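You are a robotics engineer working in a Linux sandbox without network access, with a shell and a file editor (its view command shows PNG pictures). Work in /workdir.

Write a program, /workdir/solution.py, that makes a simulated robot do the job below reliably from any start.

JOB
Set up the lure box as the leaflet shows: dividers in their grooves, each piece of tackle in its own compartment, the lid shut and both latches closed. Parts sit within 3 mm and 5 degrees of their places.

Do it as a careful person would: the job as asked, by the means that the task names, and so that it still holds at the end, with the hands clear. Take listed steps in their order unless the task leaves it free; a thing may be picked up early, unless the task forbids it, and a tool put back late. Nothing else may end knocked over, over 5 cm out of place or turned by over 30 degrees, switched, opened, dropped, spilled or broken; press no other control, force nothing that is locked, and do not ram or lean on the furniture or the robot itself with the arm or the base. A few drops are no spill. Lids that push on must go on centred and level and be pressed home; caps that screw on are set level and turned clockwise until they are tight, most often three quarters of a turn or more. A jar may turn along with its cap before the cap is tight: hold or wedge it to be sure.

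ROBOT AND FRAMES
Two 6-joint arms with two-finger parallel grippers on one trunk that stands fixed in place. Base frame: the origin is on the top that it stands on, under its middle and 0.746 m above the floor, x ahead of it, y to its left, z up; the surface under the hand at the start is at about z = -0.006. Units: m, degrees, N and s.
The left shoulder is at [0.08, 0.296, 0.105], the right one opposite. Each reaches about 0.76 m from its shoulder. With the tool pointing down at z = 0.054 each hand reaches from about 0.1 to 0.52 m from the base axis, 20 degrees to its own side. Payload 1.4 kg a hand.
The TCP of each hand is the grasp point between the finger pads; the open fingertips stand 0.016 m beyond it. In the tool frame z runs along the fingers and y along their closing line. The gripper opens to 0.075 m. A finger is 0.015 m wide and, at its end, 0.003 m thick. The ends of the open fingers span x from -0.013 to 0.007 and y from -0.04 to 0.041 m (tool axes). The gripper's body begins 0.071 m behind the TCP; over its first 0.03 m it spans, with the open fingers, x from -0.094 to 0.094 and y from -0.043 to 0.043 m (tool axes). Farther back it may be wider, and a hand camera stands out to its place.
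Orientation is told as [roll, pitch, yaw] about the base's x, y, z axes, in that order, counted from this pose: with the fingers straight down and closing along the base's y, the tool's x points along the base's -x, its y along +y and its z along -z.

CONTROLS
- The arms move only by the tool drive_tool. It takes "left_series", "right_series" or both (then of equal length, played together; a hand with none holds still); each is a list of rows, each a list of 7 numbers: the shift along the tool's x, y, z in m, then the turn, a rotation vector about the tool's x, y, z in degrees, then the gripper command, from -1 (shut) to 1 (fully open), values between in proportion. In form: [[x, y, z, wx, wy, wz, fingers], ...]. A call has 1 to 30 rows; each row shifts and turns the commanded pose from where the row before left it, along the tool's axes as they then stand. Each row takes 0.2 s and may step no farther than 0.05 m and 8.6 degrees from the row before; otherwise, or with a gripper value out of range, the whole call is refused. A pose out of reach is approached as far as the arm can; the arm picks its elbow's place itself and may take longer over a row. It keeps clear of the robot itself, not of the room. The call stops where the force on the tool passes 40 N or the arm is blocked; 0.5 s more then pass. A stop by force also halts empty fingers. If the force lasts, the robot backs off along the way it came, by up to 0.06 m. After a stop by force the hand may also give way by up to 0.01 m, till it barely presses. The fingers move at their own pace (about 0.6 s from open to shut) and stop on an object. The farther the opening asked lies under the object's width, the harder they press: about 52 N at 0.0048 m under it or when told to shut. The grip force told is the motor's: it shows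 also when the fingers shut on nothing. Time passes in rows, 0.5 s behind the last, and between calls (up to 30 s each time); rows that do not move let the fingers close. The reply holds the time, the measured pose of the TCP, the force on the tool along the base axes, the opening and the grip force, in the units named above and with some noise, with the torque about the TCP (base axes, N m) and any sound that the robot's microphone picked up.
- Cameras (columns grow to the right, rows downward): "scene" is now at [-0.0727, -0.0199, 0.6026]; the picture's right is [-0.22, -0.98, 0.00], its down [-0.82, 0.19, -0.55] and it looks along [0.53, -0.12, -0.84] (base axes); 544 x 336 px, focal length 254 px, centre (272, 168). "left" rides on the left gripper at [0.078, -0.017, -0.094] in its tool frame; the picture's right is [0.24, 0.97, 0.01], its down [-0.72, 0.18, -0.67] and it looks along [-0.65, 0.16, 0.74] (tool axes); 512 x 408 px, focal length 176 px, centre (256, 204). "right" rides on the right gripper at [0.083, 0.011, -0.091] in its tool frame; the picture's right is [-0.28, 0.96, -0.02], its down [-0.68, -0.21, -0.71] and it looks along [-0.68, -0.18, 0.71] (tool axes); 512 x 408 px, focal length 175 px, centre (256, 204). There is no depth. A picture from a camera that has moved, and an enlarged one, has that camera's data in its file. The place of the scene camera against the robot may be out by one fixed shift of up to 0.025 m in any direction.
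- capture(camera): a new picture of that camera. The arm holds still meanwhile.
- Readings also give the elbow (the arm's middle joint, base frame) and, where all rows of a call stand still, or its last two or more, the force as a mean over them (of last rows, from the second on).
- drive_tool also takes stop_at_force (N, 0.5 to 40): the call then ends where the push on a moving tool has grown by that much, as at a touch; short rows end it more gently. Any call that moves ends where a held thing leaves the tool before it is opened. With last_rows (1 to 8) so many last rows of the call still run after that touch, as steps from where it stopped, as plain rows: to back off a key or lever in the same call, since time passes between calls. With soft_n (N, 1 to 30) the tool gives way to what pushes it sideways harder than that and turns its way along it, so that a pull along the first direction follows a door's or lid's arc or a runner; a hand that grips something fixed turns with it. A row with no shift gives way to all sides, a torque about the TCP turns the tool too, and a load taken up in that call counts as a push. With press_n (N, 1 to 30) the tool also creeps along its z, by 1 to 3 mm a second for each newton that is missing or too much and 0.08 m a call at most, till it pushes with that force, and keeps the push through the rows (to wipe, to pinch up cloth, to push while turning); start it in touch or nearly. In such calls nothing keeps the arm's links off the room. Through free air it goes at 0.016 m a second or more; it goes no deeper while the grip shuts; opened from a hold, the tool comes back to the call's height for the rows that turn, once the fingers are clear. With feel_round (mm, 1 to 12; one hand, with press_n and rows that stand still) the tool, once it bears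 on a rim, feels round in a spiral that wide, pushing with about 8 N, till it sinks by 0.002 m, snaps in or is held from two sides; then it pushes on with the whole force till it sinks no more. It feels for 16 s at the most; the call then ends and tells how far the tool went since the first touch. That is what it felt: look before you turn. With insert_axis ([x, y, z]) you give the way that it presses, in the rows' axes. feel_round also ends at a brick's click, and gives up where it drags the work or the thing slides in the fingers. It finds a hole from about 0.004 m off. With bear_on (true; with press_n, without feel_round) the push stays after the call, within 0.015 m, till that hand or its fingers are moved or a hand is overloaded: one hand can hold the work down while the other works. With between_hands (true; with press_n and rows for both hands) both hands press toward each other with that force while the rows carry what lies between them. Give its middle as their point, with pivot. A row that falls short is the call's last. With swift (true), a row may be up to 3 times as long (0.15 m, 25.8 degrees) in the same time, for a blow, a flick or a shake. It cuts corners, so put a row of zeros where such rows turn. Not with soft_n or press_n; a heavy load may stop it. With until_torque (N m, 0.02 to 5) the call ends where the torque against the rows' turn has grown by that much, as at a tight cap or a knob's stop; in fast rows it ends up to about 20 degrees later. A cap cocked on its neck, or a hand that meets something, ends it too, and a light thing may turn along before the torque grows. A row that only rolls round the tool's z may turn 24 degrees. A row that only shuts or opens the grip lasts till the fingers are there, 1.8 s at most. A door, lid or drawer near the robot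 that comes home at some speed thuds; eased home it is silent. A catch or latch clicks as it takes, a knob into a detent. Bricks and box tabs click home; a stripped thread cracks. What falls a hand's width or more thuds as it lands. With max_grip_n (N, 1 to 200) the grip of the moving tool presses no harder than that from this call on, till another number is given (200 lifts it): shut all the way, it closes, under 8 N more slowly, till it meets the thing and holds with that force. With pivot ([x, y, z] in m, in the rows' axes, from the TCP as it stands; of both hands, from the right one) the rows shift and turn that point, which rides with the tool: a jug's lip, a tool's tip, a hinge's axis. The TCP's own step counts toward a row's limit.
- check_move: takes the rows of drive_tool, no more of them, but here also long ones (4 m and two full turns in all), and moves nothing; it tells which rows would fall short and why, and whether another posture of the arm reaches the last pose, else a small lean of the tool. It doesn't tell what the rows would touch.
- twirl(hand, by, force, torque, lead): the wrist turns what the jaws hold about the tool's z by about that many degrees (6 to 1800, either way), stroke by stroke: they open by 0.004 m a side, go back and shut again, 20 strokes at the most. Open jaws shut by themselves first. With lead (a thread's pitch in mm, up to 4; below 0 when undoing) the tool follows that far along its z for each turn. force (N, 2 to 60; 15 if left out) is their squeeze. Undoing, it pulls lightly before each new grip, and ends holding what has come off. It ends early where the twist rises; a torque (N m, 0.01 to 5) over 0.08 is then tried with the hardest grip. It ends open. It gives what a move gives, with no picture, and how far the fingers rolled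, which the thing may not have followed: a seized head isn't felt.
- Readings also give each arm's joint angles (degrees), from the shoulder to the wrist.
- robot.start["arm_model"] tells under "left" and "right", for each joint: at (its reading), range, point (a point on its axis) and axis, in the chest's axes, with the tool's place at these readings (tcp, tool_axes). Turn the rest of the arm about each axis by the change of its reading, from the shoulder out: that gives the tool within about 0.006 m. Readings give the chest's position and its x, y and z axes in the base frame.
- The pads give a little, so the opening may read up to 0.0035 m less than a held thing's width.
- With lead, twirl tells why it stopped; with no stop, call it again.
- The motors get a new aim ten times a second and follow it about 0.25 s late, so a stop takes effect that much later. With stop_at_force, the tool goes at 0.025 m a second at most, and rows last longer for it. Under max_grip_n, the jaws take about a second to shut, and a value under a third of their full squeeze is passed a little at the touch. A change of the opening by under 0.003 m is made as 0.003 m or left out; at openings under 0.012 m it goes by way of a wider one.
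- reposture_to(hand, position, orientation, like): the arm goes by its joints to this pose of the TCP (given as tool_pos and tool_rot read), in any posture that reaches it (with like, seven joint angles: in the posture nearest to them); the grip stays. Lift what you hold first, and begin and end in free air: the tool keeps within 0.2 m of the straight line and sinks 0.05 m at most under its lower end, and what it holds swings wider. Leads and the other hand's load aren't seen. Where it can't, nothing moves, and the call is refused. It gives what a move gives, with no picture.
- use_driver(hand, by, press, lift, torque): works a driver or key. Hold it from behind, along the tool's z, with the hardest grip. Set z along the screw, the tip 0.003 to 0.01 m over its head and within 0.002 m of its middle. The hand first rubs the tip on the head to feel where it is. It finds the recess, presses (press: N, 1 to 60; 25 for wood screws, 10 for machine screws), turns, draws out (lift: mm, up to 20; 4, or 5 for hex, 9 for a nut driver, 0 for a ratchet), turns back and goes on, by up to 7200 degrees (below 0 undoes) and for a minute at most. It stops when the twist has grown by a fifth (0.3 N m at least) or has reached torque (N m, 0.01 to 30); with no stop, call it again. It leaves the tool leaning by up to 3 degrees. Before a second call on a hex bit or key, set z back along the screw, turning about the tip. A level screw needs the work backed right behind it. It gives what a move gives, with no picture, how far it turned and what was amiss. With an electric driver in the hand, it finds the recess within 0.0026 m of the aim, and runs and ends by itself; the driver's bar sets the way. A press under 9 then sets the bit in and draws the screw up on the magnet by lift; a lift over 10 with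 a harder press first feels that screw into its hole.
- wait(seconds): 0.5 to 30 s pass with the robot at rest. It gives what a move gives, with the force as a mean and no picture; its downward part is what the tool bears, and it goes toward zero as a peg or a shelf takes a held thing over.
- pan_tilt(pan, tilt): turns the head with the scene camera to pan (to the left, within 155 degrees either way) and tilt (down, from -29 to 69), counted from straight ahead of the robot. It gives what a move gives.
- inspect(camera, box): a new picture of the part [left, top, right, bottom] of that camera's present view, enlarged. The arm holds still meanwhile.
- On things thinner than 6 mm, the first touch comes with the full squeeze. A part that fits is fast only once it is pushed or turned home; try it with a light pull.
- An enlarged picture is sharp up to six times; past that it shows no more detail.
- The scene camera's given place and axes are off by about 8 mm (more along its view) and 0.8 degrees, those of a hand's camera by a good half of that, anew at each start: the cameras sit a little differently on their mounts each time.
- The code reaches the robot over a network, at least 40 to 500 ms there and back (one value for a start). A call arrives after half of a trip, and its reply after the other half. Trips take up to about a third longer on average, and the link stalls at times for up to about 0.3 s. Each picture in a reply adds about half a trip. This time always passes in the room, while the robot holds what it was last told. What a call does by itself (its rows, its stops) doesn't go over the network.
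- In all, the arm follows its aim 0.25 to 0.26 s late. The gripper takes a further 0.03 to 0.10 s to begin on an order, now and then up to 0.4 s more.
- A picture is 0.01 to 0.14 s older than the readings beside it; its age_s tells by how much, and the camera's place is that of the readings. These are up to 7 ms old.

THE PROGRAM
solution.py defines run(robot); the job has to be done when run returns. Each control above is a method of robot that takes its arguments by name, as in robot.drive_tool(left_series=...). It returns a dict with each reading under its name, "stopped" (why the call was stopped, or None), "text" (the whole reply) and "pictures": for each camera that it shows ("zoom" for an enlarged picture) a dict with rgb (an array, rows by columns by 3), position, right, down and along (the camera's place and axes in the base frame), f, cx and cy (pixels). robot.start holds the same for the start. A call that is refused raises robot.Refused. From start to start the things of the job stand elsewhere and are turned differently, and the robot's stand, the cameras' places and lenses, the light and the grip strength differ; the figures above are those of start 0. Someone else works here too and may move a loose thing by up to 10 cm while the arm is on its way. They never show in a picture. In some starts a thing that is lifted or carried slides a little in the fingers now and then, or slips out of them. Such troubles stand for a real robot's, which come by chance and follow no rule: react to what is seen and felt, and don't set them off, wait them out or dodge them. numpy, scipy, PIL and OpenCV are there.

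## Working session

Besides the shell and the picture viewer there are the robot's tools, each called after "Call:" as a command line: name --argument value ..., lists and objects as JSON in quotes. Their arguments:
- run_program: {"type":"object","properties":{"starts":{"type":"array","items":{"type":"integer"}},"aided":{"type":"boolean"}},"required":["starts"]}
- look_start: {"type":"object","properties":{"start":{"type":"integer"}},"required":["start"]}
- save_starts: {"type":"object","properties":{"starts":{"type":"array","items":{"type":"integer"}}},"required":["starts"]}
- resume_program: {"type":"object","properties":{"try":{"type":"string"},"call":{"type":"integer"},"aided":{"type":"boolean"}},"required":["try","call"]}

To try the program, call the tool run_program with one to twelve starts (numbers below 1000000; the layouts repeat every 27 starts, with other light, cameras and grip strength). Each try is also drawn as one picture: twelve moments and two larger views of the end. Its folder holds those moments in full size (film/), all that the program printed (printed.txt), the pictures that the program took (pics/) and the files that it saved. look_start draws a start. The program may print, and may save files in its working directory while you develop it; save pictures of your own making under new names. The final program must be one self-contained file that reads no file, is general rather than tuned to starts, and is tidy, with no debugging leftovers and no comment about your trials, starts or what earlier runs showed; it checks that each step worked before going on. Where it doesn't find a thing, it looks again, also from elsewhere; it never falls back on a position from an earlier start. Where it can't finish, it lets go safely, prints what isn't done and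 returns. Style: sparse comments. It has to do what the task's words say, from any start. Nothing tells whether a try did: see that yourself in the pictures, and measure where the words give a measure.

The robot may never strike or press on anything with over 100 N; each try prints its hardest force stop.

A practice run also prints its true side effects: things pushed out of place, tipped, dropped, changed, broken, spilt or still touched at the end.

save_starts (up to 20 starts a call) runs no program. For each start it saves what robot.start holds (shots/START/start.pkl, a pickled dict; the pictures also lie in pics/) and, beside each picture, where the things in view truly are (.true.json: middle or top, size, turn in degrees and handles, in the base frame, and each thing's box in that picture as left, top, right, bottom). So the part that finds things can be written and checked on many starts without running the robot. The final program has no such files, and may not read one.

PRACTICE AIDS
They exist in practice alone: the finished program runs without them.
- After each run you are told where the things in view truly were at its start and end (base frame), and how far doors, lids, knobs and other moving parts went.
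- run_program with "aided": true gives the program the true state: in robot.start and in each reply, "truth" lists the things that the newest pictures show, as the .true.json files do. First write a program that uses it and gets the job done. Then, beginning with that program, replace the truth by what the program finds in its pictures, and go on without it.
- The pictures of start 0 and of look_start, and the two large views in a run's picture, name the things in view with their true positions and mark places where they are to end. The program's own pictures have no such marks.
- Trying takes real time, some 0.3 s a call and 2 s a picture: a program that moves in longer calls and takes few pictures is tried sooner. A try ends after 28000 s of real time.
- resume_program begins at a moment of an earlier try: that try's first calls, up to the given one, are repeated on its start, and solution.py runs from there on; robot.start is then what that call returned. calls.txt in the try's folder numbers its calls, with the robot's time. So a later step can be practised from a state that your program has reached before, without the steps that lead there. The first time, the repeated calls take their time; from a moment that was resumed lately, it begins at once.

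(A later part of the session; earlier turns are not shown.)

Call:
run_program --starts '[464,471,472,473,474,475,476,477,478,479]'

```text
start 464: the program ran to its end; ended at 1674 s after 995 calls; force stops 0; side effects: none; picture: runs/059_start464/film.png
truly, at the start (base frame, m): lure box middle [0.278, 0.109, 0.022], turned 99.0 degrees; divider middle [0.441, -0.135, 0.025], turned -4.0 degrees; divider middle [0.475, -0.137, 0.025], turned -4.0 degrees; divider middle [0.509, -0.14, 0.025], turned -4.0 degrees; divider middle [0.542, -0.142, 0.025], turned -4.0 degrees; divider middle [0.576, -0.145, 0.025], turned -4.0 degrees; divider middle [0.61, -0.148, 0.025], turned -4.0 degrees; round bobber middle [0.717, -0.149, 0.017], turned -128.0 degrees; split shot tub middle [0.428, -0.041, 0.014], turned 84.0 degrees; round bobber middle [0.219, -0.198, 0.017], turned 117.0 degrees; swivel tub middle [0.117, -0.18, 0.014], turned -101.0 degrees; leader spool middle [0.37, -0.236, 0.009], turned 12.0 degrees; small crankbait middle [0.006, 0.134, 0.009], turned -82.0 degrees; small crankbait middle [0.293, -0.129, 0.009], turned -16.0 degrees; small crankbait middle [0.105, -0.105, 0.009], turned 99.0 degrees; right lure box latch middle [0.368, 0.199, 0.028], turned to 70.0 degrees (shut 0.0, open 70.0)
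truly, at the end (base frame, m): lure box middle [0.271, 0.109, 0.022], turned 102.0 degrees; divider middle [0.327, 0.031, 0.023], turned -78.0 degrees; divider middle [0.318, 0.073, 0.023], turned -78.0 degrees; divider middle [0.308, 0.117, 0.023], turned -78.0 degrees; divider middle [0.299, 0.16, 0.023], turned -78.0 degrees; divider middle [0.236, 0.057, 0.023], turned -78.0 degrees; divider middle [0.218, 0.143, 0.023], turned -78.0 degrees; round bobber middle [0.333, 0.007, 0.021], turned 5.0 degrees; split shot tub middle [0.323, 0.054, 0.018], turned 95.0 degrees; round bobber middle [0.315, 0.095, 0.021], turned -141.0 degrees; swivel tub middle [0.305, 0.14, 0.018], turned 136.0 degrees; leader spool middle [0.291, 0.204, 0.013], turned 68.0 degrees; small crankbait middle [0.246, 0.014, 0.013], turned 101.0 degrees; small crankbait middle [0.229, 0.1, 0.013], turned 102.0 degrees; small crankbait middle [0.21, 0.187, 0.013], turned 102.0 degrees; right lure box latch middle [0.339, 0.2, 0.04], turned to -0.0 degrees (shut 0.0, open 70.0)
truly, parts that move: right lure box latch turns from 0 (shut) to 70 (open) degrees: 70 at the start, -0 to 70 on the way, -0 at the end; lure box lid turns from 0 (shut) to 130 (open) degrees: 130 at the start, 73.2 to 130 on the way, 73.2 at the end; left lure box latch turns from 0 (shut) to 70 (open) degrees: 70 at the start, -0 to 70 on the way, -0 at the end
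END 2069 335 354

start 471: the program ran to its end; ended at 1323 s after 790 calls; force stops 0; side effects: none; picture: runs/059_start471/film.png
truly, at the start (base frame, m): lure box middle [0.278, 0.016, 0.02], turned -15.0 degrees; divider middle [0.434, -0.163, 0.023], turned 5.0 degrees; divider middle [0.467, -0.16, 0.023], turned 5.0 degrees; divider middle [0.501, -0.157, 0.023], turned 5.0 degrees; divider middle [0.535, -0.154, 0.023], turned 5.0 degrees; divider middle [0.569, -0.151, 0.023], turned 5.0 degrees; divider middle [0.603, -0.148, 0.023], turned 5.0 degrees; round bobber middle [0.502, -0.324, 0.014], turned 70.0 degrees; split shot tub middle [0.458, -0.297, 0.011], turned 46.0 degrees; round bobber middle [0.72, -0.185, 0.014], turned -35.0 degrees; swivel tub middle [0.141, 0.171, 0.011], turned 91.0 degrees; leader spool middle [0.344, -0.204, 0.006], turned -130.0 degrees; small crankbait middle [0.279, -0.199, 0.006], turned -121.0 degrees; small crankbait middle [-0.024, 0.106, 0.006], turned 157.0 degrees; small crankbait middle [0.102, -0.14, 0.006], turned 11.0 degrees; lure box lid middle [0.315, 0.158, 0.109], turned to 130.0 degrees (shut 0.0, open 130.0)
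truly, at the end (base frame, m): lure box middle [0.277, 0.017, 0.02], turned -15.0 degrees; divider middle [0.225, -0.009, 0.021], turned 165.0 degrees; divider middle [0.182, 0.002, 0.021], turned 165.0 degrees; divider middle [0.267, -0.02, 0.021], turned 165.0 degrees; divider middle [0.31, -0.031, 0.021], turned -15.0 degrees; divider middle [0.246, 0.072, 0.021], turned -15.0 degrees; divider middle [0.331, 0.05, 0.021], turned -15.0 degrees; round bobber middle [0.161, 0.008, 0.018], turned -123.0 degrees; split shot tub middle [0.204, -0.003, 0.015], turned 30.0 degrees; round bobber middle [0.246, -0.015, 0.018], turned -21.0 degrees; swivel tub middle [0.286, -0.024, 0.015], turned 76.0 degrees; leader spool middle [0.353, -0.042, 0.01], turned -55.0 degrees; small crankbait middle [0.204, 0.08, 0.01], turned -15.0 degrees; small crankbait middle [0.288, 0.059, 0.01], turned -15.0 degrees; small crankbait middle [0.373, 0.036, 0.01], turned -15.0 degrees; lure box lid middle [0.277, 0.019, 0.045], turned to -0.0 degrees (shut 0.0, open 130.0)
truly, parts that move: lure box lid turns from 0 (shut) to 130 (open) degrees: 130 at the start, -0 to 130 on the way, -0 at the end; right lure box latch turns from 0 (shut) to 70 (open) degrees: 70 at the start, -0 to 70 on the way, -0 at the end; left lure box latch turns from 0 (shut) to 70 (open) degrees: 70 at the start, -0 to 70 on the way, -0 at the end
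END 1550 167 361

start 472: the program ran to its end; ended at 942 s after 546 calls; force stops 0; side effects: none; picture: runs/059_start472/film.png
truly, at the start (base frame, m): lure box middle [0.283, -0.579, 0.017], turned -93.0 degrees; divider middle [0.07, -0.755, 0.02], turned -113.0 degrees; divider middle [0.056, -0.786, 0.02], turned -113.0 degrees; divider middle [0.043, -0.817, 0.02], turned -113.0 degrees; divider middle [0.029, -0.848, 0.02], turned -113.0 degrees; divider middle [0.016, -0.88, 0.02], turned -113.0 degrees; divider middle [0.002, -0.911, 0.02], turned -113.0 degrees; round bobber middle [0.411, -0.738, 0.011], turned -3.0 degrees; split shot tub middle [0.333, -0.807, 0.008], turned 66.0 degrees; round bobber middle [0.166, -0.743, 0.011], turned 80.0 degrees; leader spool middle [0.229, -0.808, 0.003], turned -5.0 degrees; small crankbait middle [0.307, -0.39, 0.003], turned -166.0 degrees; small crankbait middle [0.102, -0.489, 0.003], turned 41.0 degrees; small crankbait middle [0.225, -0.251, 0.003], turned 117.0 degrees; lure lower shell middle [0.268, 0.277, 0.019], turned -96.0 degrees; treble hook middle [0.291, 0.459, 0.003], turned -102.0 degrees
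truly, at the end (base frame, m): lure box middle [0.307, -0.576, 0.017], turned -80.0 degrees; divider middle [0.253, -0.496, 0.018], turned 100.0 degrees; divider middle [0.261, -0.54, 0.018], turned 100.0 degrees; divider middle [0.268, -0.583, 0.018], turned -80.0 degrees; divider middle [0.343, -0.525, 0.018], turned -80.0 degrees; divider middle [0.359, -0.612, 0.018], turned -80.0 degrees; round bobber middle [0.249, -0.474, 0.015], turned -96.0 degrees; round bobber middle [0.166, -0.743, 0.011], turned 80.0 degrees; swivel tub middle [0.171, -0.379, 0.008], turned 85.0 degrees; leader spool middle [0.229, -0.808, 0.003], turned -5.0 degrees; small crankbait middle [0.307, -0.39, 0.003], turned -166.0 degrees; small crankbait middle [0.102, -0.489, 0.003], turned 41.0 degrees; small crankbait middle [0.225, -0.251, 0.003], turned 117.0 degrees; lure lower shell middle [0.268, 0.277, 0.019], turned -96.0 degrees; treble hook middle [0.291, 0.459, 0.003], turned -102.0 degrees; lead weight middle [0.314, 0.082, 0.006], turned -96.0 degrees
truly, parts that move: left lure box latch turns from 0 (shut) to 70 (open) degrees: 70 at the start, 70 to 70 on the way, 70 at the end; lure box lid turns from 0 (shut) to 130 (open) degrees: 130 at the start, 130 to 130 on the way, 130 at the end; right lure box latch turns from 0 (shut) to 70 (open) degrees: 70 at the start, 70 to 70 on the way, 70 at the end
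Could not stow the split shot tub: the split shot tub is not where it was.
Not done: stow the split shot tub; stow the yellow bobber; stow the swivel tub; stow the leader spool; stow the orange crankbait; stow the blue crankbait; stow the white crankbait; check the filled box; shut the lid; close the left latch; close the right latch.
END 1186 200 345

start 473: the program ran to its end; ended at 1053 s after 680 calls; force stops 0; side effects: none; picture: runs/059_start473/film.png
truly, at the start (base frame, m): lure box middle [0.365, -0.132, 0.015], turned -49.0 degrees; divider middle [0.353, -0.404, 0.018], turned -50.0 degrees; divider middle [0.366, -0.436, 0.018], turned -50.0 degrees; divider middle [0.397, -0.455, 0.018], turned -50.0 degrees; divider middle [0.419, -0.481, 0.018], turned -50.0 degrees; divider middle [0.44, -0.506, 0.018], turned -50.0 degrees; divider middle [0.463, -0.533, 0.018], turned -50.0 degrees; round bobber middle [0.561, -0.323, 0.01], turned 123.0 degrees; split shot tub middle [0.227, 0.006, 0.007], turned 20.0 degrees; round bobber middle [0.519, -0.439, 0.01], turned 95.0 degrees; swivel tub middle [0.649, -0.326, 0.007], turned 152.0 degrees; leader spool middle [0.228, -0.378, 0.002], turned 114.0 degrees; small crankbait middle [0.094, -0.071, 0.002], turned -152.0 degrees; small crankbait middle [0.231, 0.112, 0.002], turned -171.0 degrees; small crankbait middle [0.156, -0.218, 0.002], turned 2.0 degrees; lure box lid middle [0.476, -0.036, 0.104], turned to 130.0 degrees (shut 0.0, open 130.0)
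truly, at the end (base frame, m): lure box middle [0.365, -0.132, 0.015], turned -49.0 degrees; divider middle [0.365, -0.191, 0.016], turned -49.0 degrees; divider middle [0.371, -0.07, 0.016], turned -49.0 degrees; divider middle [0.336, -0.158, 0.016], turned -49.0 degrees; divider middle [0.279, -0.091, 0.016], turned -49.0 degrees; divider middle [0.307, -0.124, 0.016], turned 131.0 degrees; divider middle [0.428, -0.136, 0.016], turned -49.0 degrees; round bobber middle [0.264, -0.074, 0.014], turned -105.0 degrees; split shot tub middle [0.293, -0.107, 0.011], turned -29.0 degrees; round bobber middle [0.321, -0.14, 0.014], turned -135.0 degrees; swivel tub middle [0.351, -0.174, 0.011], turned 103.0 degrees; leader spool middle [0.396, -0.224, 0.006], turned 155.0 degrees; small crankbait middle [0.341, -0.037, 0.006], turned -49.0 degrees; small crankbait middle [0.398, -0.104, 0.006], turned -49.0 degrees; small crankbait middle [0.457, -0.17, 0.006], turned -49.0 degrees
truly, parts that move: lure box lid turns from 0 (shut) to 130 (open) degrees: 130 at the start, 89.9 to 130 on the way, 89.9 at the end; right lure box latch turns from 0 (shut) to 70 (open) degrees: 70 at the start, -0 to 70 on the way, -0 at the end; left lure box latch turns from 0 (shut) to 70 (open) degrees: 70 at the start, -0 to 70 on the way, -0 at the end
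END 1328 157 350

start 474: the program ran to its end; ended at 1230 s after 729 calls; force stops 0; side effects: none; picture: runs/059_start474/film.png
truly, at the start (base frame, m): lure box middle [0.332, -0.118, 0.016], turned -38.0 degrees; divider middle [0.422, -0.283, 0.019], turned -31.0 degrees; divider middle [0.451, -0.3, 0.019], turned -31.0 degrees; divider middle [0.48, -0.318, 0.019], turned -31.0 degrees; divider middle [0.509, -0.336, 0.019], turned -31.0 degrees; divider middle [0.538, -0.353, 0.019], turned -31.0 degrees; divider middle [0.567, -0.371, 0.019], turned -31.0 degrees; round bobber middle [0.223, -0.231, 0.01], turned -156.0 degrees; split shot tub middle [0.127, 0.075, 0.007], turned -57.0 degrees; round bobber middle [0.147, -0.239, 0.01], turned -139.0 degrees; swivel tub middle [0.537, -0.235, 0.007], turned -10.0 degrees; leader spool middle [0.427, -0.527, 0.002], turned 37.0 degrees; small crankbait middle [0.361, 0.073, 0.002], turned 115.0 degrees; small crankbait middle [0.175, 0.166, 0.002], turned -122.0 degrees; small crankbait middle [0.091, -0.15, 0.002], turned -87.0 degrees; right lure box latch middle [0.329, -0.245, 0.022], turned to 70.0 degrees (shut 0.0, open 70.0)
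truly, at the end (base frame, m): lure box middle [0.329, -0.116, 0.016], turned -51.0 degrees; divider middle [0.271, -0.107, 0.017], turned -51.0 degrees; divider middle [0.244, -0.072, 0.017], turned -51.0 degrees; divider middle [0.299, -0.141, 0.017], turned -51.0 degrees; divider middle [0.327, -0.175, 0.017], turned 129.0 degrees; divider middle [0.336, -0.054, 0.017], turned -51.0 degrees; divider middle [0.392, -0.121, 0.017], turned -51.0 degrees; round bobber middle [0.228, -0.055, 0.014], turned 152.0 degrees; split shot tub middle [0.256, -0.089, 0.011], turned -108.0 degrees; round bobber middle [0.284, -0.124, 0.014], turned -177.0 degrees; swivel tub middle [0.314, -0.158, 0.011], turned -61.0 degrees; leader spool middle [0.355, -0.208, 0.006], turned 30.0 degrees; small crankbait middle [0.307, -0.022, 0.006], turned -50.0 degrees; small crankbait middle [0.361, -0.089, 0.006], turned -51.0 degrees; small crankbait middle [0.418, -0.159, 0.006], turned -52.0 degrees
truly, parts that move: right lure box latch turns from 0 (shut) to 70 (open) degrees: 70 at the start, -0 to 70 on the way, -0 at the end; lure box lid turns from 0 (shut) to 130 (open) degrees: 130 at the start, -0 to 130 on the way, -0 at the end; left lure box latch turns from 0 (shut) to 70 (open) degrees: 70 at the start, -0 to 70 on the way, -0 at the end
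END 1509 157 353

start 475: the program ran to its end; ended at 1015 s after 779 calls; force stops 0; side effects: none; picture: runs/059_start475/film.png
truly, at the start (base frame, m): lure box middle [0.314, -0.123, 0.016], turned -63.0 degrees; divider middle [0.227, -0.36, 0.019], turned -88.0 degrees; divider middle [0.242, -0.393, 0.019], turned -88.0 degrees; divider middle [0.244, -0.427, 0.019], turned -88.0 degrees; divider middle [0.245, -0.461, 0.019], turned -88.0 degrees; divider middle [0.262, -0.494, 0.019], turned -89.0 degrees; divider middle [0.247, -0.529, 0.019], turned -88.0 degrees; round bobber middle [0.044, -0.085, 0.01], turned -6.0 degrees; split shot tub middle [0.389, -0.494, 0.007], turned -177.0 degrees; round bobber middle [0.189, -0.185, 0.01], turned -149.0 degrees; swivel tub middle [0.436, -0.277, 0.007], turned 96.0 degrees; leader spool middle [0.52, -0.49, 0.002], turned -42.0 degrees; small crankbait middle [0.165, 0.09, 0.002], turned -20.0 degrees; small crankbait middle [0.275, 0.15, 0.002], turned 28.0 degrees; small crankbait middle [0.063, 0.14, 0.002], turned -164.0 degrees; divider block middle [0.244, -0.443, 0.002], turned -88.0 degrees
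truly, at the end (base frame, m): lure box middle [0.313, -0.124, 0.016], turned -63.0 degrees; divider middle [0.279, -0.141, 0.017], turned -63.0 degrees; divider middle [0.334, -0.064, 0.017], turned -63.0 degrees; divider middle [0.373, -0.143, 0.017], turned -63.0 degrees; divider middle [0.26, -0.102, 0.017], turned -63.0 degrees; divider middle [0.299, -0.181, 0.017], turned -63.0 degrees; divider middle [0.239, -0.063, 0.017], turned -63.0 degrees; round bobber middle [0.229, -0.042, 0.014], turned -21.0 degrees; split shot tub middle [0.248, -0.084, 0.011], turned -58.0 degrees; round bobber middle [0.27, -0.124, 0.014], turned -31.0 degrees; swivel tub middle [0.288, -0.161, 0.011], turned 34.0 degrees; leader spool middle [0.321, -0.22, 0.006], turned -14.0 degrees; small crankbait middle [0.313, -0.027, 0.006], turned -64.0 degrees; small crankbait middle [0.351, -0.106, 0.006], turned -63.0 degrees; small crankbait middle [0.0, 0.054, 0.003], turned -178.0 degrees; pine post middle [-0.119, -0.832, 0.01], turned -141.0 degrees
truly, parts that move: right lure box latch turns from 0 (shut) to 70 (open) degrees: 70 at the start, 70 to 70 on the way, 70 at the end; left lure box latch turns from 0 (shut) to 70 (open) degrees: 70 at the start, 70 to 70 on the way, 70 at the end; lure box lid turns from 0 (shut) to 130 (open) degrees: 130 at the start, 130 to 130 on the way, 130 at the end
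Could not stow the white crankbait: the white crankbait is out of reach.
Not done: stow the white crankbait; check the filled box; shut the lid; close the left latch; close the right latch.
END 1343 186 365

start 476: the program ran to its end; ended at 1378 s after 797 calls; force stops 0; side effects: none; picture: runs/059_start476/film.png
truly, at the start (base frame, m): lure box middle [0.427, -0.153, 0.015], turned -35.0 degrees; divider middle [0.547, -0.318, 0.018], turned -59.0 degrees; divider middle [0.565, -0.347, 0.018], turned -59.0 degrees; divider middle [0.582, -0.376, 0.018], turned -59.0 degrees; divider middle [0.6, -0.405, 0.018], turned -59.0 degrees; divider middle [0.617, -0.434, 0.018], turned -59.0 degrees; divider middle [0.635, -0.463, 0.018], turned -59.0 degrees; round bobber middle [0.358, -0.334, 0.009], turned -66.0 degrees; split shot tub middle [0.628, -0.214, 0.006], turned -109.0 degrees; round bobber middle [0.632, -0.304, 0.009], turned -78.0 degrees; swivel tub middle [0.112, -0.038, 0.006], turned -148.0 degrees; leader spool middle [0.723, -0.367, 0.001], turned -51.0 degrees; small crankbait middle [0.295, 0.037, 0.001], turned -35.0 degrees; small crankbait middle [0.183, 0.03, 0.001], turned -118.0 degrees; small crankbait middle [0.17, -0.16, 0.001], turned 86.0 degrees; lure box lid middle [0.512, -0.033, 0.103], turned to 130.0 degrees (shut 0.0, open 130.0)
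truly, at the end (base frame, m): lure box middle [0.43, -0.149, 0.015], turned -36.0 degrees; divider middle [0.337, -0.128, 0.016], turned -36.0 degrees; divider middle [0.372, -0.154, 0.016], turned -36.0 degrees; divider middle [0.408, -0.18, 0.016], turned -36.0 degrees; divider middle [0.443, -0.206, 0.016], turned -36.0 degrees; divider middle [0.421, -0.086, 0.016], turned -36.0 degrees; divider middle [0.493, -0.138, 0.016], turned -36.0 degrees; round bobber middle [0.318, -0.115, 0.013], turned 78.0 degrees; split shot tub middle [0.353, -0.141, 0.01], turned -160.0 degrees; round bobber middle [0.39, -0.165, 0.013], turned -142.0 degrees; swivel tub middle [0.426, -0.194, 0.01], turned 117.0 degrees; leader spool middle [0.48, -0.232, 0.005], turned -13.0 degrees; small crankbait middle [0.385, -0.063, 0.005], turned -36.0 degrees; small crankbait middle [0.457, -0.115, 0.005], turned -36.0 degrees; small crankbait middle [0.527, -0.166, 0.005], turned -38.0 degrees
truly, parts that move: lure box lid turns from 0 (shut) to 130 (open) degrees: 130 at the start, 81.5 to 130 on the way, 81.5 at the end; right lure box latch turns from 0 (shut) to 70 (open) degrees: 70 at the start, -0 to 70 on the way, -0 at the end; left lure box latch turns from 0 (shut) to 70 (open) degrees: 70 at the start, -0 to 70 on the way, -0 at the end
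END 1699 196 352

start 477: the program ran to its end; ended at 1106 s after 610 calls; force stops 0; side effects: none; picture: runs/059_start477/film.png
truly, at the start (base frame, m): lure box middle [0.322, -0.122, 0.018], turned -31.0 degrees; divider middle [0.44, -0.276, 0.021], turned -32.0 degrees; divider middle [0.469, -0.294, 0.021], turned -32.0 degrees; divider middle [0.498, -0.312, 0.021], turned -32.0 degrees; divider middle [0.527, -0.33, 0.021], turned -32.0 degrees; divider middle [0.556, -0.348, 0.021], turned -32.0 degrees; divider middle [0.588, -0.357, 0.021], turned -32.0 degrees; round bobber middle [0.577, -0.271, 0.013], turned -55.0 degrees; split shot tub middle [0.153, -0.18, 0.01], turned -27.0 degrees; round bobber middle [0.507, -0.202, 0.013], turned -48.0 degrees; swivel tub middle [0.561, -0.191, 0.01], turned 6.0 degrees; leader spool middle [0.461, -0.468, 0.005], turned -102.0 degrees; small crankbait middle [0.158, 0.064, 0.005], turned 6.0 degrees; small crankbait middle [0.06, -0.109, 0.005], turned -95.0 degrees; small crankbait middle [0.198, 0.121, 0.005], turned -41.0 degrees; right lure box latch middle [0.334, -0.249, 0.024], turned to 70.0 degrees (shut 0.0, open 70.0)
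truly, at the end (base frame, m): lure box middle [0.322, -0.122, 0.018], turned -31.0 degrees; divider middle [0.265, -0.132, 0.019], turned -31.0 degrees; divider middle [0.227, -0.109, 0.019], turned -31.0 degrees; divider middle [0.303, -0.154, 0.019], turned -31.0 degrees; divider middle [0.307, -0.061, 0.019], turned -31.0 degrees; divider middle [0.34, -0.178, 0.019], turned 149.0 degrees; divider middle [0.383, -0.105, 0.019], turned -31.0 degrees; round bobber middle [0.208, -0.099, 0.017], turned 95.0 degrees; split shot tub middle [0.246, -0.12, 0.014], turned -57.0 degrees; round bobber middle [0.284, -0.143, 0.017], turned -78.0 degrees; swivel tub middle [0.321, -0.166, 0.014], turned -24.0 degrees; leader spool middle [0.378, -0.198, 0.009], turned -103.0 degrees; small crankbait middle [0.27, -0.039, 0.009], turned -31.0 degrees; small crankbait middle [0.344, -0.084, 0.009], turned -30.0 degrees; small crankbait middle [0.42, -0.13, 0.009], turned -32.0 degrees
truly, parts that move: right lure box latch turns from 0 (shut) to 70 (open) degrees: 70 at the start, -0 to 70 on the way, -0 at the end; lure box lid turns from 0 (shut) to 130 (open) degrees: 130 at the start, 57.7 to 130 on the way, 57.7 at the end; left lure box latch turns from 0 (shut) to 70 (open) degrees: 70 at the start, -0 to 70 on the way, -0 at the end
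END 1257 125 354

start 478: the program ran to its end; ended at 1032 s after 669 calls; force stops 0; side effects: none; picture: runs/059_start478/film.png
truly, at the start (base frame, m): lure box middle [0.402, -0.096, 0.016], turned -41.0 degrees; divider middle [0.352, -0.399, 0.019], turned -14.0 degrees; divider middle [0.385, -0.407, 0.019], turned -14.0 degrees; divider middle [0.418, -0.416, 0.019], turned -14.0 degrees; divider middle [0.451, -0.425, 0.019], turned -14.0 degrees; divider middle [0.484, -0.433, 0.019], turned -14.0 degrees; divider middle [0.517, -0.441, 0.019], turned -14.0 degrees; round bobber middle [0.241, -0.28, 0.011], turned 146.0 degrees; split shot tub middle [0.583, -0.297, 0.008], turned 122.0 degrees; round bobber middle [0.246, -0.217, 0.011], turned 85.0 degrees; swivel tub middle [0.106, -0.151, 0.008], turned 3.0 degrees; leader spool middle [0.575, -0.367, 0.003], turned 2.0 degrees; small crankbait middle [0.129, 0.009, 0.003], turned -36.0 degrees; small crankbait middle [0.23, -0.156, 0.003], turned 16.0 degrees; small crankbait middle [0.221, 0.0, 0.003], turned -74.0 degrees; right lure box latch middle [0.392, -0.223, 0.022], turned to 70.0 degrees (shut 0.0, open 70.0)
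truly, at the end (base frame, m): lure box middle [0.404, -0.096, 0.016], turned -40.0 degrees; divider middle [0.413, -0.154, 0.017], turned -40.0 degrees; divider middle [0.379, -0.125, 0.017], turned -40.0 degrees; divider middle [0.346, -0.097, 0.017], turned 140.0 degrees; divider middle [0.312, -0.068, 0.017], turned 140.0 degrees; divider middle [0.4, -0.033, 0.017], turned 140.0 degrees; divider middle [0.467, -0.09, 0.017], turned 140.0 degrees; round bobber middle [0.294, -0.053, 0.015], turned -120.0 degrees; split shot tub middle [0.328, -0.083, 0.012], turned -99.0 degrees; round bobber middle [0.362, -0.11, 0.015], turned 45.0 degrees; swivel tub middle [0.396, -0.139, 0.012], turned -68.0 degrees; leader spool middle [0.447, -0.182, 0.007], turned 51.0 degrees; small crankbait middle [0.366, -0.006, 0.007], turned -41.0 degrees; small crankbait middle [0.431, -0.063, 0.007], turned -41.0 degrees; small crankbait middle [0.5, -0.119, 0.007], turned -41.0 degrees
truly, parts that move: right lure box latch turns from 0 (shut) to 70 (open) degrees: 70 at the start, -0 to 70 on the way, -0 at the end; lure box lid turns from 0 (shut) to 130 (open) degrees: 130 at the start, -0 to 130 on the way, -0 at the end; left lure box latch turns from 0 (shut) to 70 (open) degrees: 70 at the start, -0 to 70 on the way, -0 at the end
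END 1227 150 353

start 479: the program ran to its end; ended at 1179 s after 673 calls; force stops 0; side effects: none; picture: runs/059_start479/film.png
truly, at the start (base frame, m): lure box middle [0.412, -0.153, 0.02], turned -32.0 degrees; divider middle [0.38, -0.331, 0.023], turned -40.0 degrees; divider middle [0.407, -0.353, 0.023], turned -40.0 degrees; divider middle [0.433, -0.375, 0.023], turned -40.0 degrees; divider middle [0.459, -0.397, 0.023], turned -40.0 degrees; divider middle [0.484, -0.418, 0.023], turned -40.0 degrees; divider middle [0.511, -0.441, 0.023], turned -40.0 degrees; round bobber middle [0.242, 0.104, 0.014], turned 142.0 degrees; split shot tub middle [0.51, -0.565, 0.011], turned 133.0 degrees; round bobber middle [0.263, -0.265, 0.014], turned -63.0 degrees; swivel tub middle [0.648, -0.281, 0.011], turned 120.0 degrees; leader spool middle [0.716, -0.367, 0.006], turned 110.0 degrees; small crankbait middle [0.33, 0.075, 0.006], turned -116.0 degrees; small crankbait middle [0.199, -0.124, 0.006], turned 6.0 degrees; small crankbait middle [0.218, -0.339, 0.006], turned -140.0 degrees; lure box lid middle [0.489, -0.028, 0.108], turned to 130.0 degrees (shut 0.0, open 130.0)
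truly, at the end (base frame, m): lure box middle [0.414, -0.15, 0.02], turned -32.0 degrees; divider middle [0.319, -0.137, 0.021], turned -32.0 degrees; divider middle [0.356, -0.16, 0.021], turned -32.0 degrees; divider middle [0.394, -0.183, 0.021], turned -32.0 degrees; divider middle [0.431, -0.206, 0.021], turned -32.0 degrees; divider middle [0.4, -0.089, 0.021], turned -32.0 degrees; divider middle [0.475, -0.135, 0.021], turned -32.0 degrees; round bobber middle [0.3, -0.125, 0.018], turned 111.0 degrees; split shot tub middle [0.338, -0.149, 0.015], turned 102.0 degrees; round bobber middle [0.375, -0.172, 0.018], turned -107.0 degrees; swivel tub middle [0.412, -0.196, 0.015], turned 58.0 degrees; leader spool middle [0.47, -0.23, 0.01], turned 137.0 degrees; small crankbait middle [0.362, -0.068, 0.01], turned -32.0 degrees; small crankbait middle [0.437, -0.113, 0.01], turned -32.0 degrees; small crankbait middle [0.513, -0.162, 0.01], turned -33.0 degrees
truly, parts that move: lure box lid turns from 0 (shut) to 130 (open) degrees: 130 at the start, 57.5 to 130 on the way, 57.5 at the end; left lure box latch turns from 0 (shut) to 70 (open) degrees: 70 at the start, -0 to 70 on the way, -0 at the end; right lure box latch turns from 0 (shut) to 70 (open) degrees: 70 at the start, -0 to 70 on the way, -0 at the end
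END 1486 154 353
```

```bash
cd /workdir; wc dev/p*.py; cat runs/059_start472/out.txt | cut -c1-220 | tail -60
```

```text
   175    777   5124 dev/p0_core.py
   110    822   5567 dev/p1_body.py
   100    503   4030 dev/p2_see.py
   152   1185   8023 dev/p3_lines.py
   445   2707  22535 dev/p4_rig.py
   212   1348  10485 dev/p5_find.py
    92    775   5404 dev/p5_match.py
   487   3601  27529 dev/p6_scene.py
   252   1930  13474 dev/p7_plan.py
   737   4093  37655 dev/p8_job.py
    25     81    810 dev/p9_run.py
    38    317   2061 dev/probe2.py
  2825  18139 142697 total
494 832 found split shot tub [ 0.107 -0.482 -0.003] 0.000 0.504 0.113
494 832 found split shot tub [ 0.107 -0.482 -0.003] 0.000 0.504 0.113
494 832 found split shot tub [ 0.107 -0.482 -0.003] 0.000 0.504 0.113
494 832 found split shot tub [ 0.099 -0.469 -0.003] 0.000 0.541 0.054
494 832 found split shot tub [ 0.099 -0.469 -0.003] 0.000 0.540 0.054
494 832 found split shot tub [ 0.099 -0.469 -0.003] 0.000 0.540 0.054
498 835 found split shot tub [ 0.095 -0.466 -0.003] 0.000 0.770 0.118
498 835 found split shot tub [ 0.095 -0.466 -0.003] 0.000 0.770 0.118
498 835 found split shot tub [ 0.095 -0.466 -0.003] 0.000 0.770 0.118
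499 839 go right [-125.    0.   65.   75.    0.    0.] 2 None
503 841 found split shot tub [ 0.087 -0.482 -0.003] 0.000 0.727 0.324
503 841 found split shot tub [ 0.087 -0.482 -0.003] 0.000 0.726 0.324
503 841 found split shot tub [ 0.087 -0.482 -0.003] 0.000 0.727 0.324
505 844 TROUBLE the split shot tub is not where it was
505 844 FAILED stow the split shot tub the split shot tub is not where it was
505 844 == let go
505 844 == put the box back
505 844 == put the divider block back
511 846 found swivel tub [ 0.169 -0.376 -0.003] 0.000 0.541 0.743
511 846 refresh swivel tub True 0.418 0.008
511 846 SLIDE rack 9.800 [ 8.1 -5.  -0.1  0.   0.  45.3] (-36, 0, 0, 0) 7.239 []
512 855 go right [-87.  62.  26.  79.  35.  69.] 2 None
513 855 rack [ 0.035 -0.833 -0.003] -160.292 0.573 False 0.948 23
513 855 take rack 7.239 right (-36, 0, 0, 0) None moved [ 6.8  0.5  0.   0.   0.  -0.6] 
513 855 TROUBLE the rack is not where it was
514 863 go right [-125.    0.   65.   75.    0.    0.] 2 None
520 864 found yellow bobber [ 0.162 -0.741 -0.003] 0.000 0.566 0.651
520 864 refresh yellow bobber True 0.482 0.006
520 864 SLIDE rack 8.860 [ 27.6 -15.3  -0.1   0.    0.   45.9] (-36, 0, 0, 0) 7.220 []
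521 874 go right [-78.  58.  34.  82.  36.  80.] 2 None
522 874 found yellow bobber [ 0.16  -0.741 -0.003] 0.000 0.933 0.627
522 874 refresh yellow bobber False 0.689 0.007
522 874 rack [ 0.039 -0.831 -0.003] -160.566 0.592 False 0.947 20
522 874 take rack 7.220 right (-36, 0, 0, 0) 5.120 moved [-4.4 -0.9  0.   0.   0.  -0.3] 
522 874 TROUBLE the rack is not where it was
523 882 go right [-125.    0.   65.   75.    0.    0.] 2 None
529 883 found yellow bobber [ 0.162 -0.741 -0.003] 0.000 0.603 0.638
529 883 refresh yellow bobber True 0.513 0.006
529 883 SLIDE rack 8.200 [ 32.2 -14.   -0.1   0.    0.   62.2] (-36, 0, 0, 0) 8.019 []
530 897 go right [-83.  59.  31.  80.  36.  74.] 2 None
531 897 rolled 0.285 0.032 0.021 40.370
531 897 found yellow bobber [ 0.131 -0.781 -0.003] 0.000 0.207 0.183
531 897 rolled 0.285 0.033 0.021 40.397
531 897 found yellow bobber [ 0.131 -0.781 -0.003] 0.000 0.207 0.183
531 897 rolled 0.285 0.033 0.021 40.397
531 897 found yellow bobber [ 0.131 -0.781 -0.003] 0.000 0.207 0.183
531 897 rack [ 0.038 -0.831 -0.003] -160.524 0.562 False 0.918 22
531 897 take rack 8.019 right (-36, 0, 0, 0) 7.429 moved [0.9 0.  0.  0.  0.  0. ] 
537 915 gripped None 0.001 59.500 [-1.1, 0.0, -0.5]
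539 926 slid [-0.7 -2.7 -0.2  0.4 -0.1  0.4] [-0.1, -7.3, -0.9]
542 929 rolled 0.028 0.111 -0.072 76.205
542 929 found yellow bobber [ 0.052 -0.746 -0.003] 0.000 0.199 0.053
542 929 rolled 0.000 0.764 -0.090 73.723
542 929 found yellow bobber [ 0.062 -0.739 -0.003] 0.000 0.180 0.000
542 929 rolled 0.000 0.764 -0.090 73.723
542 929 found yellow bobber [ 0.062 -0.739 -0.003] 0.000 0.180 0.000
542 929 rack [ 0.004 -0.83  -0.003] -98.788 0.442 False 1.030 23
542 929 after [ 1.5  0.3  0.3  0.   0.  -0.4]
542 929 == move the hands clear
543 940 go right [-125.    0.   65.   75.    0.    0.] 2 None
```

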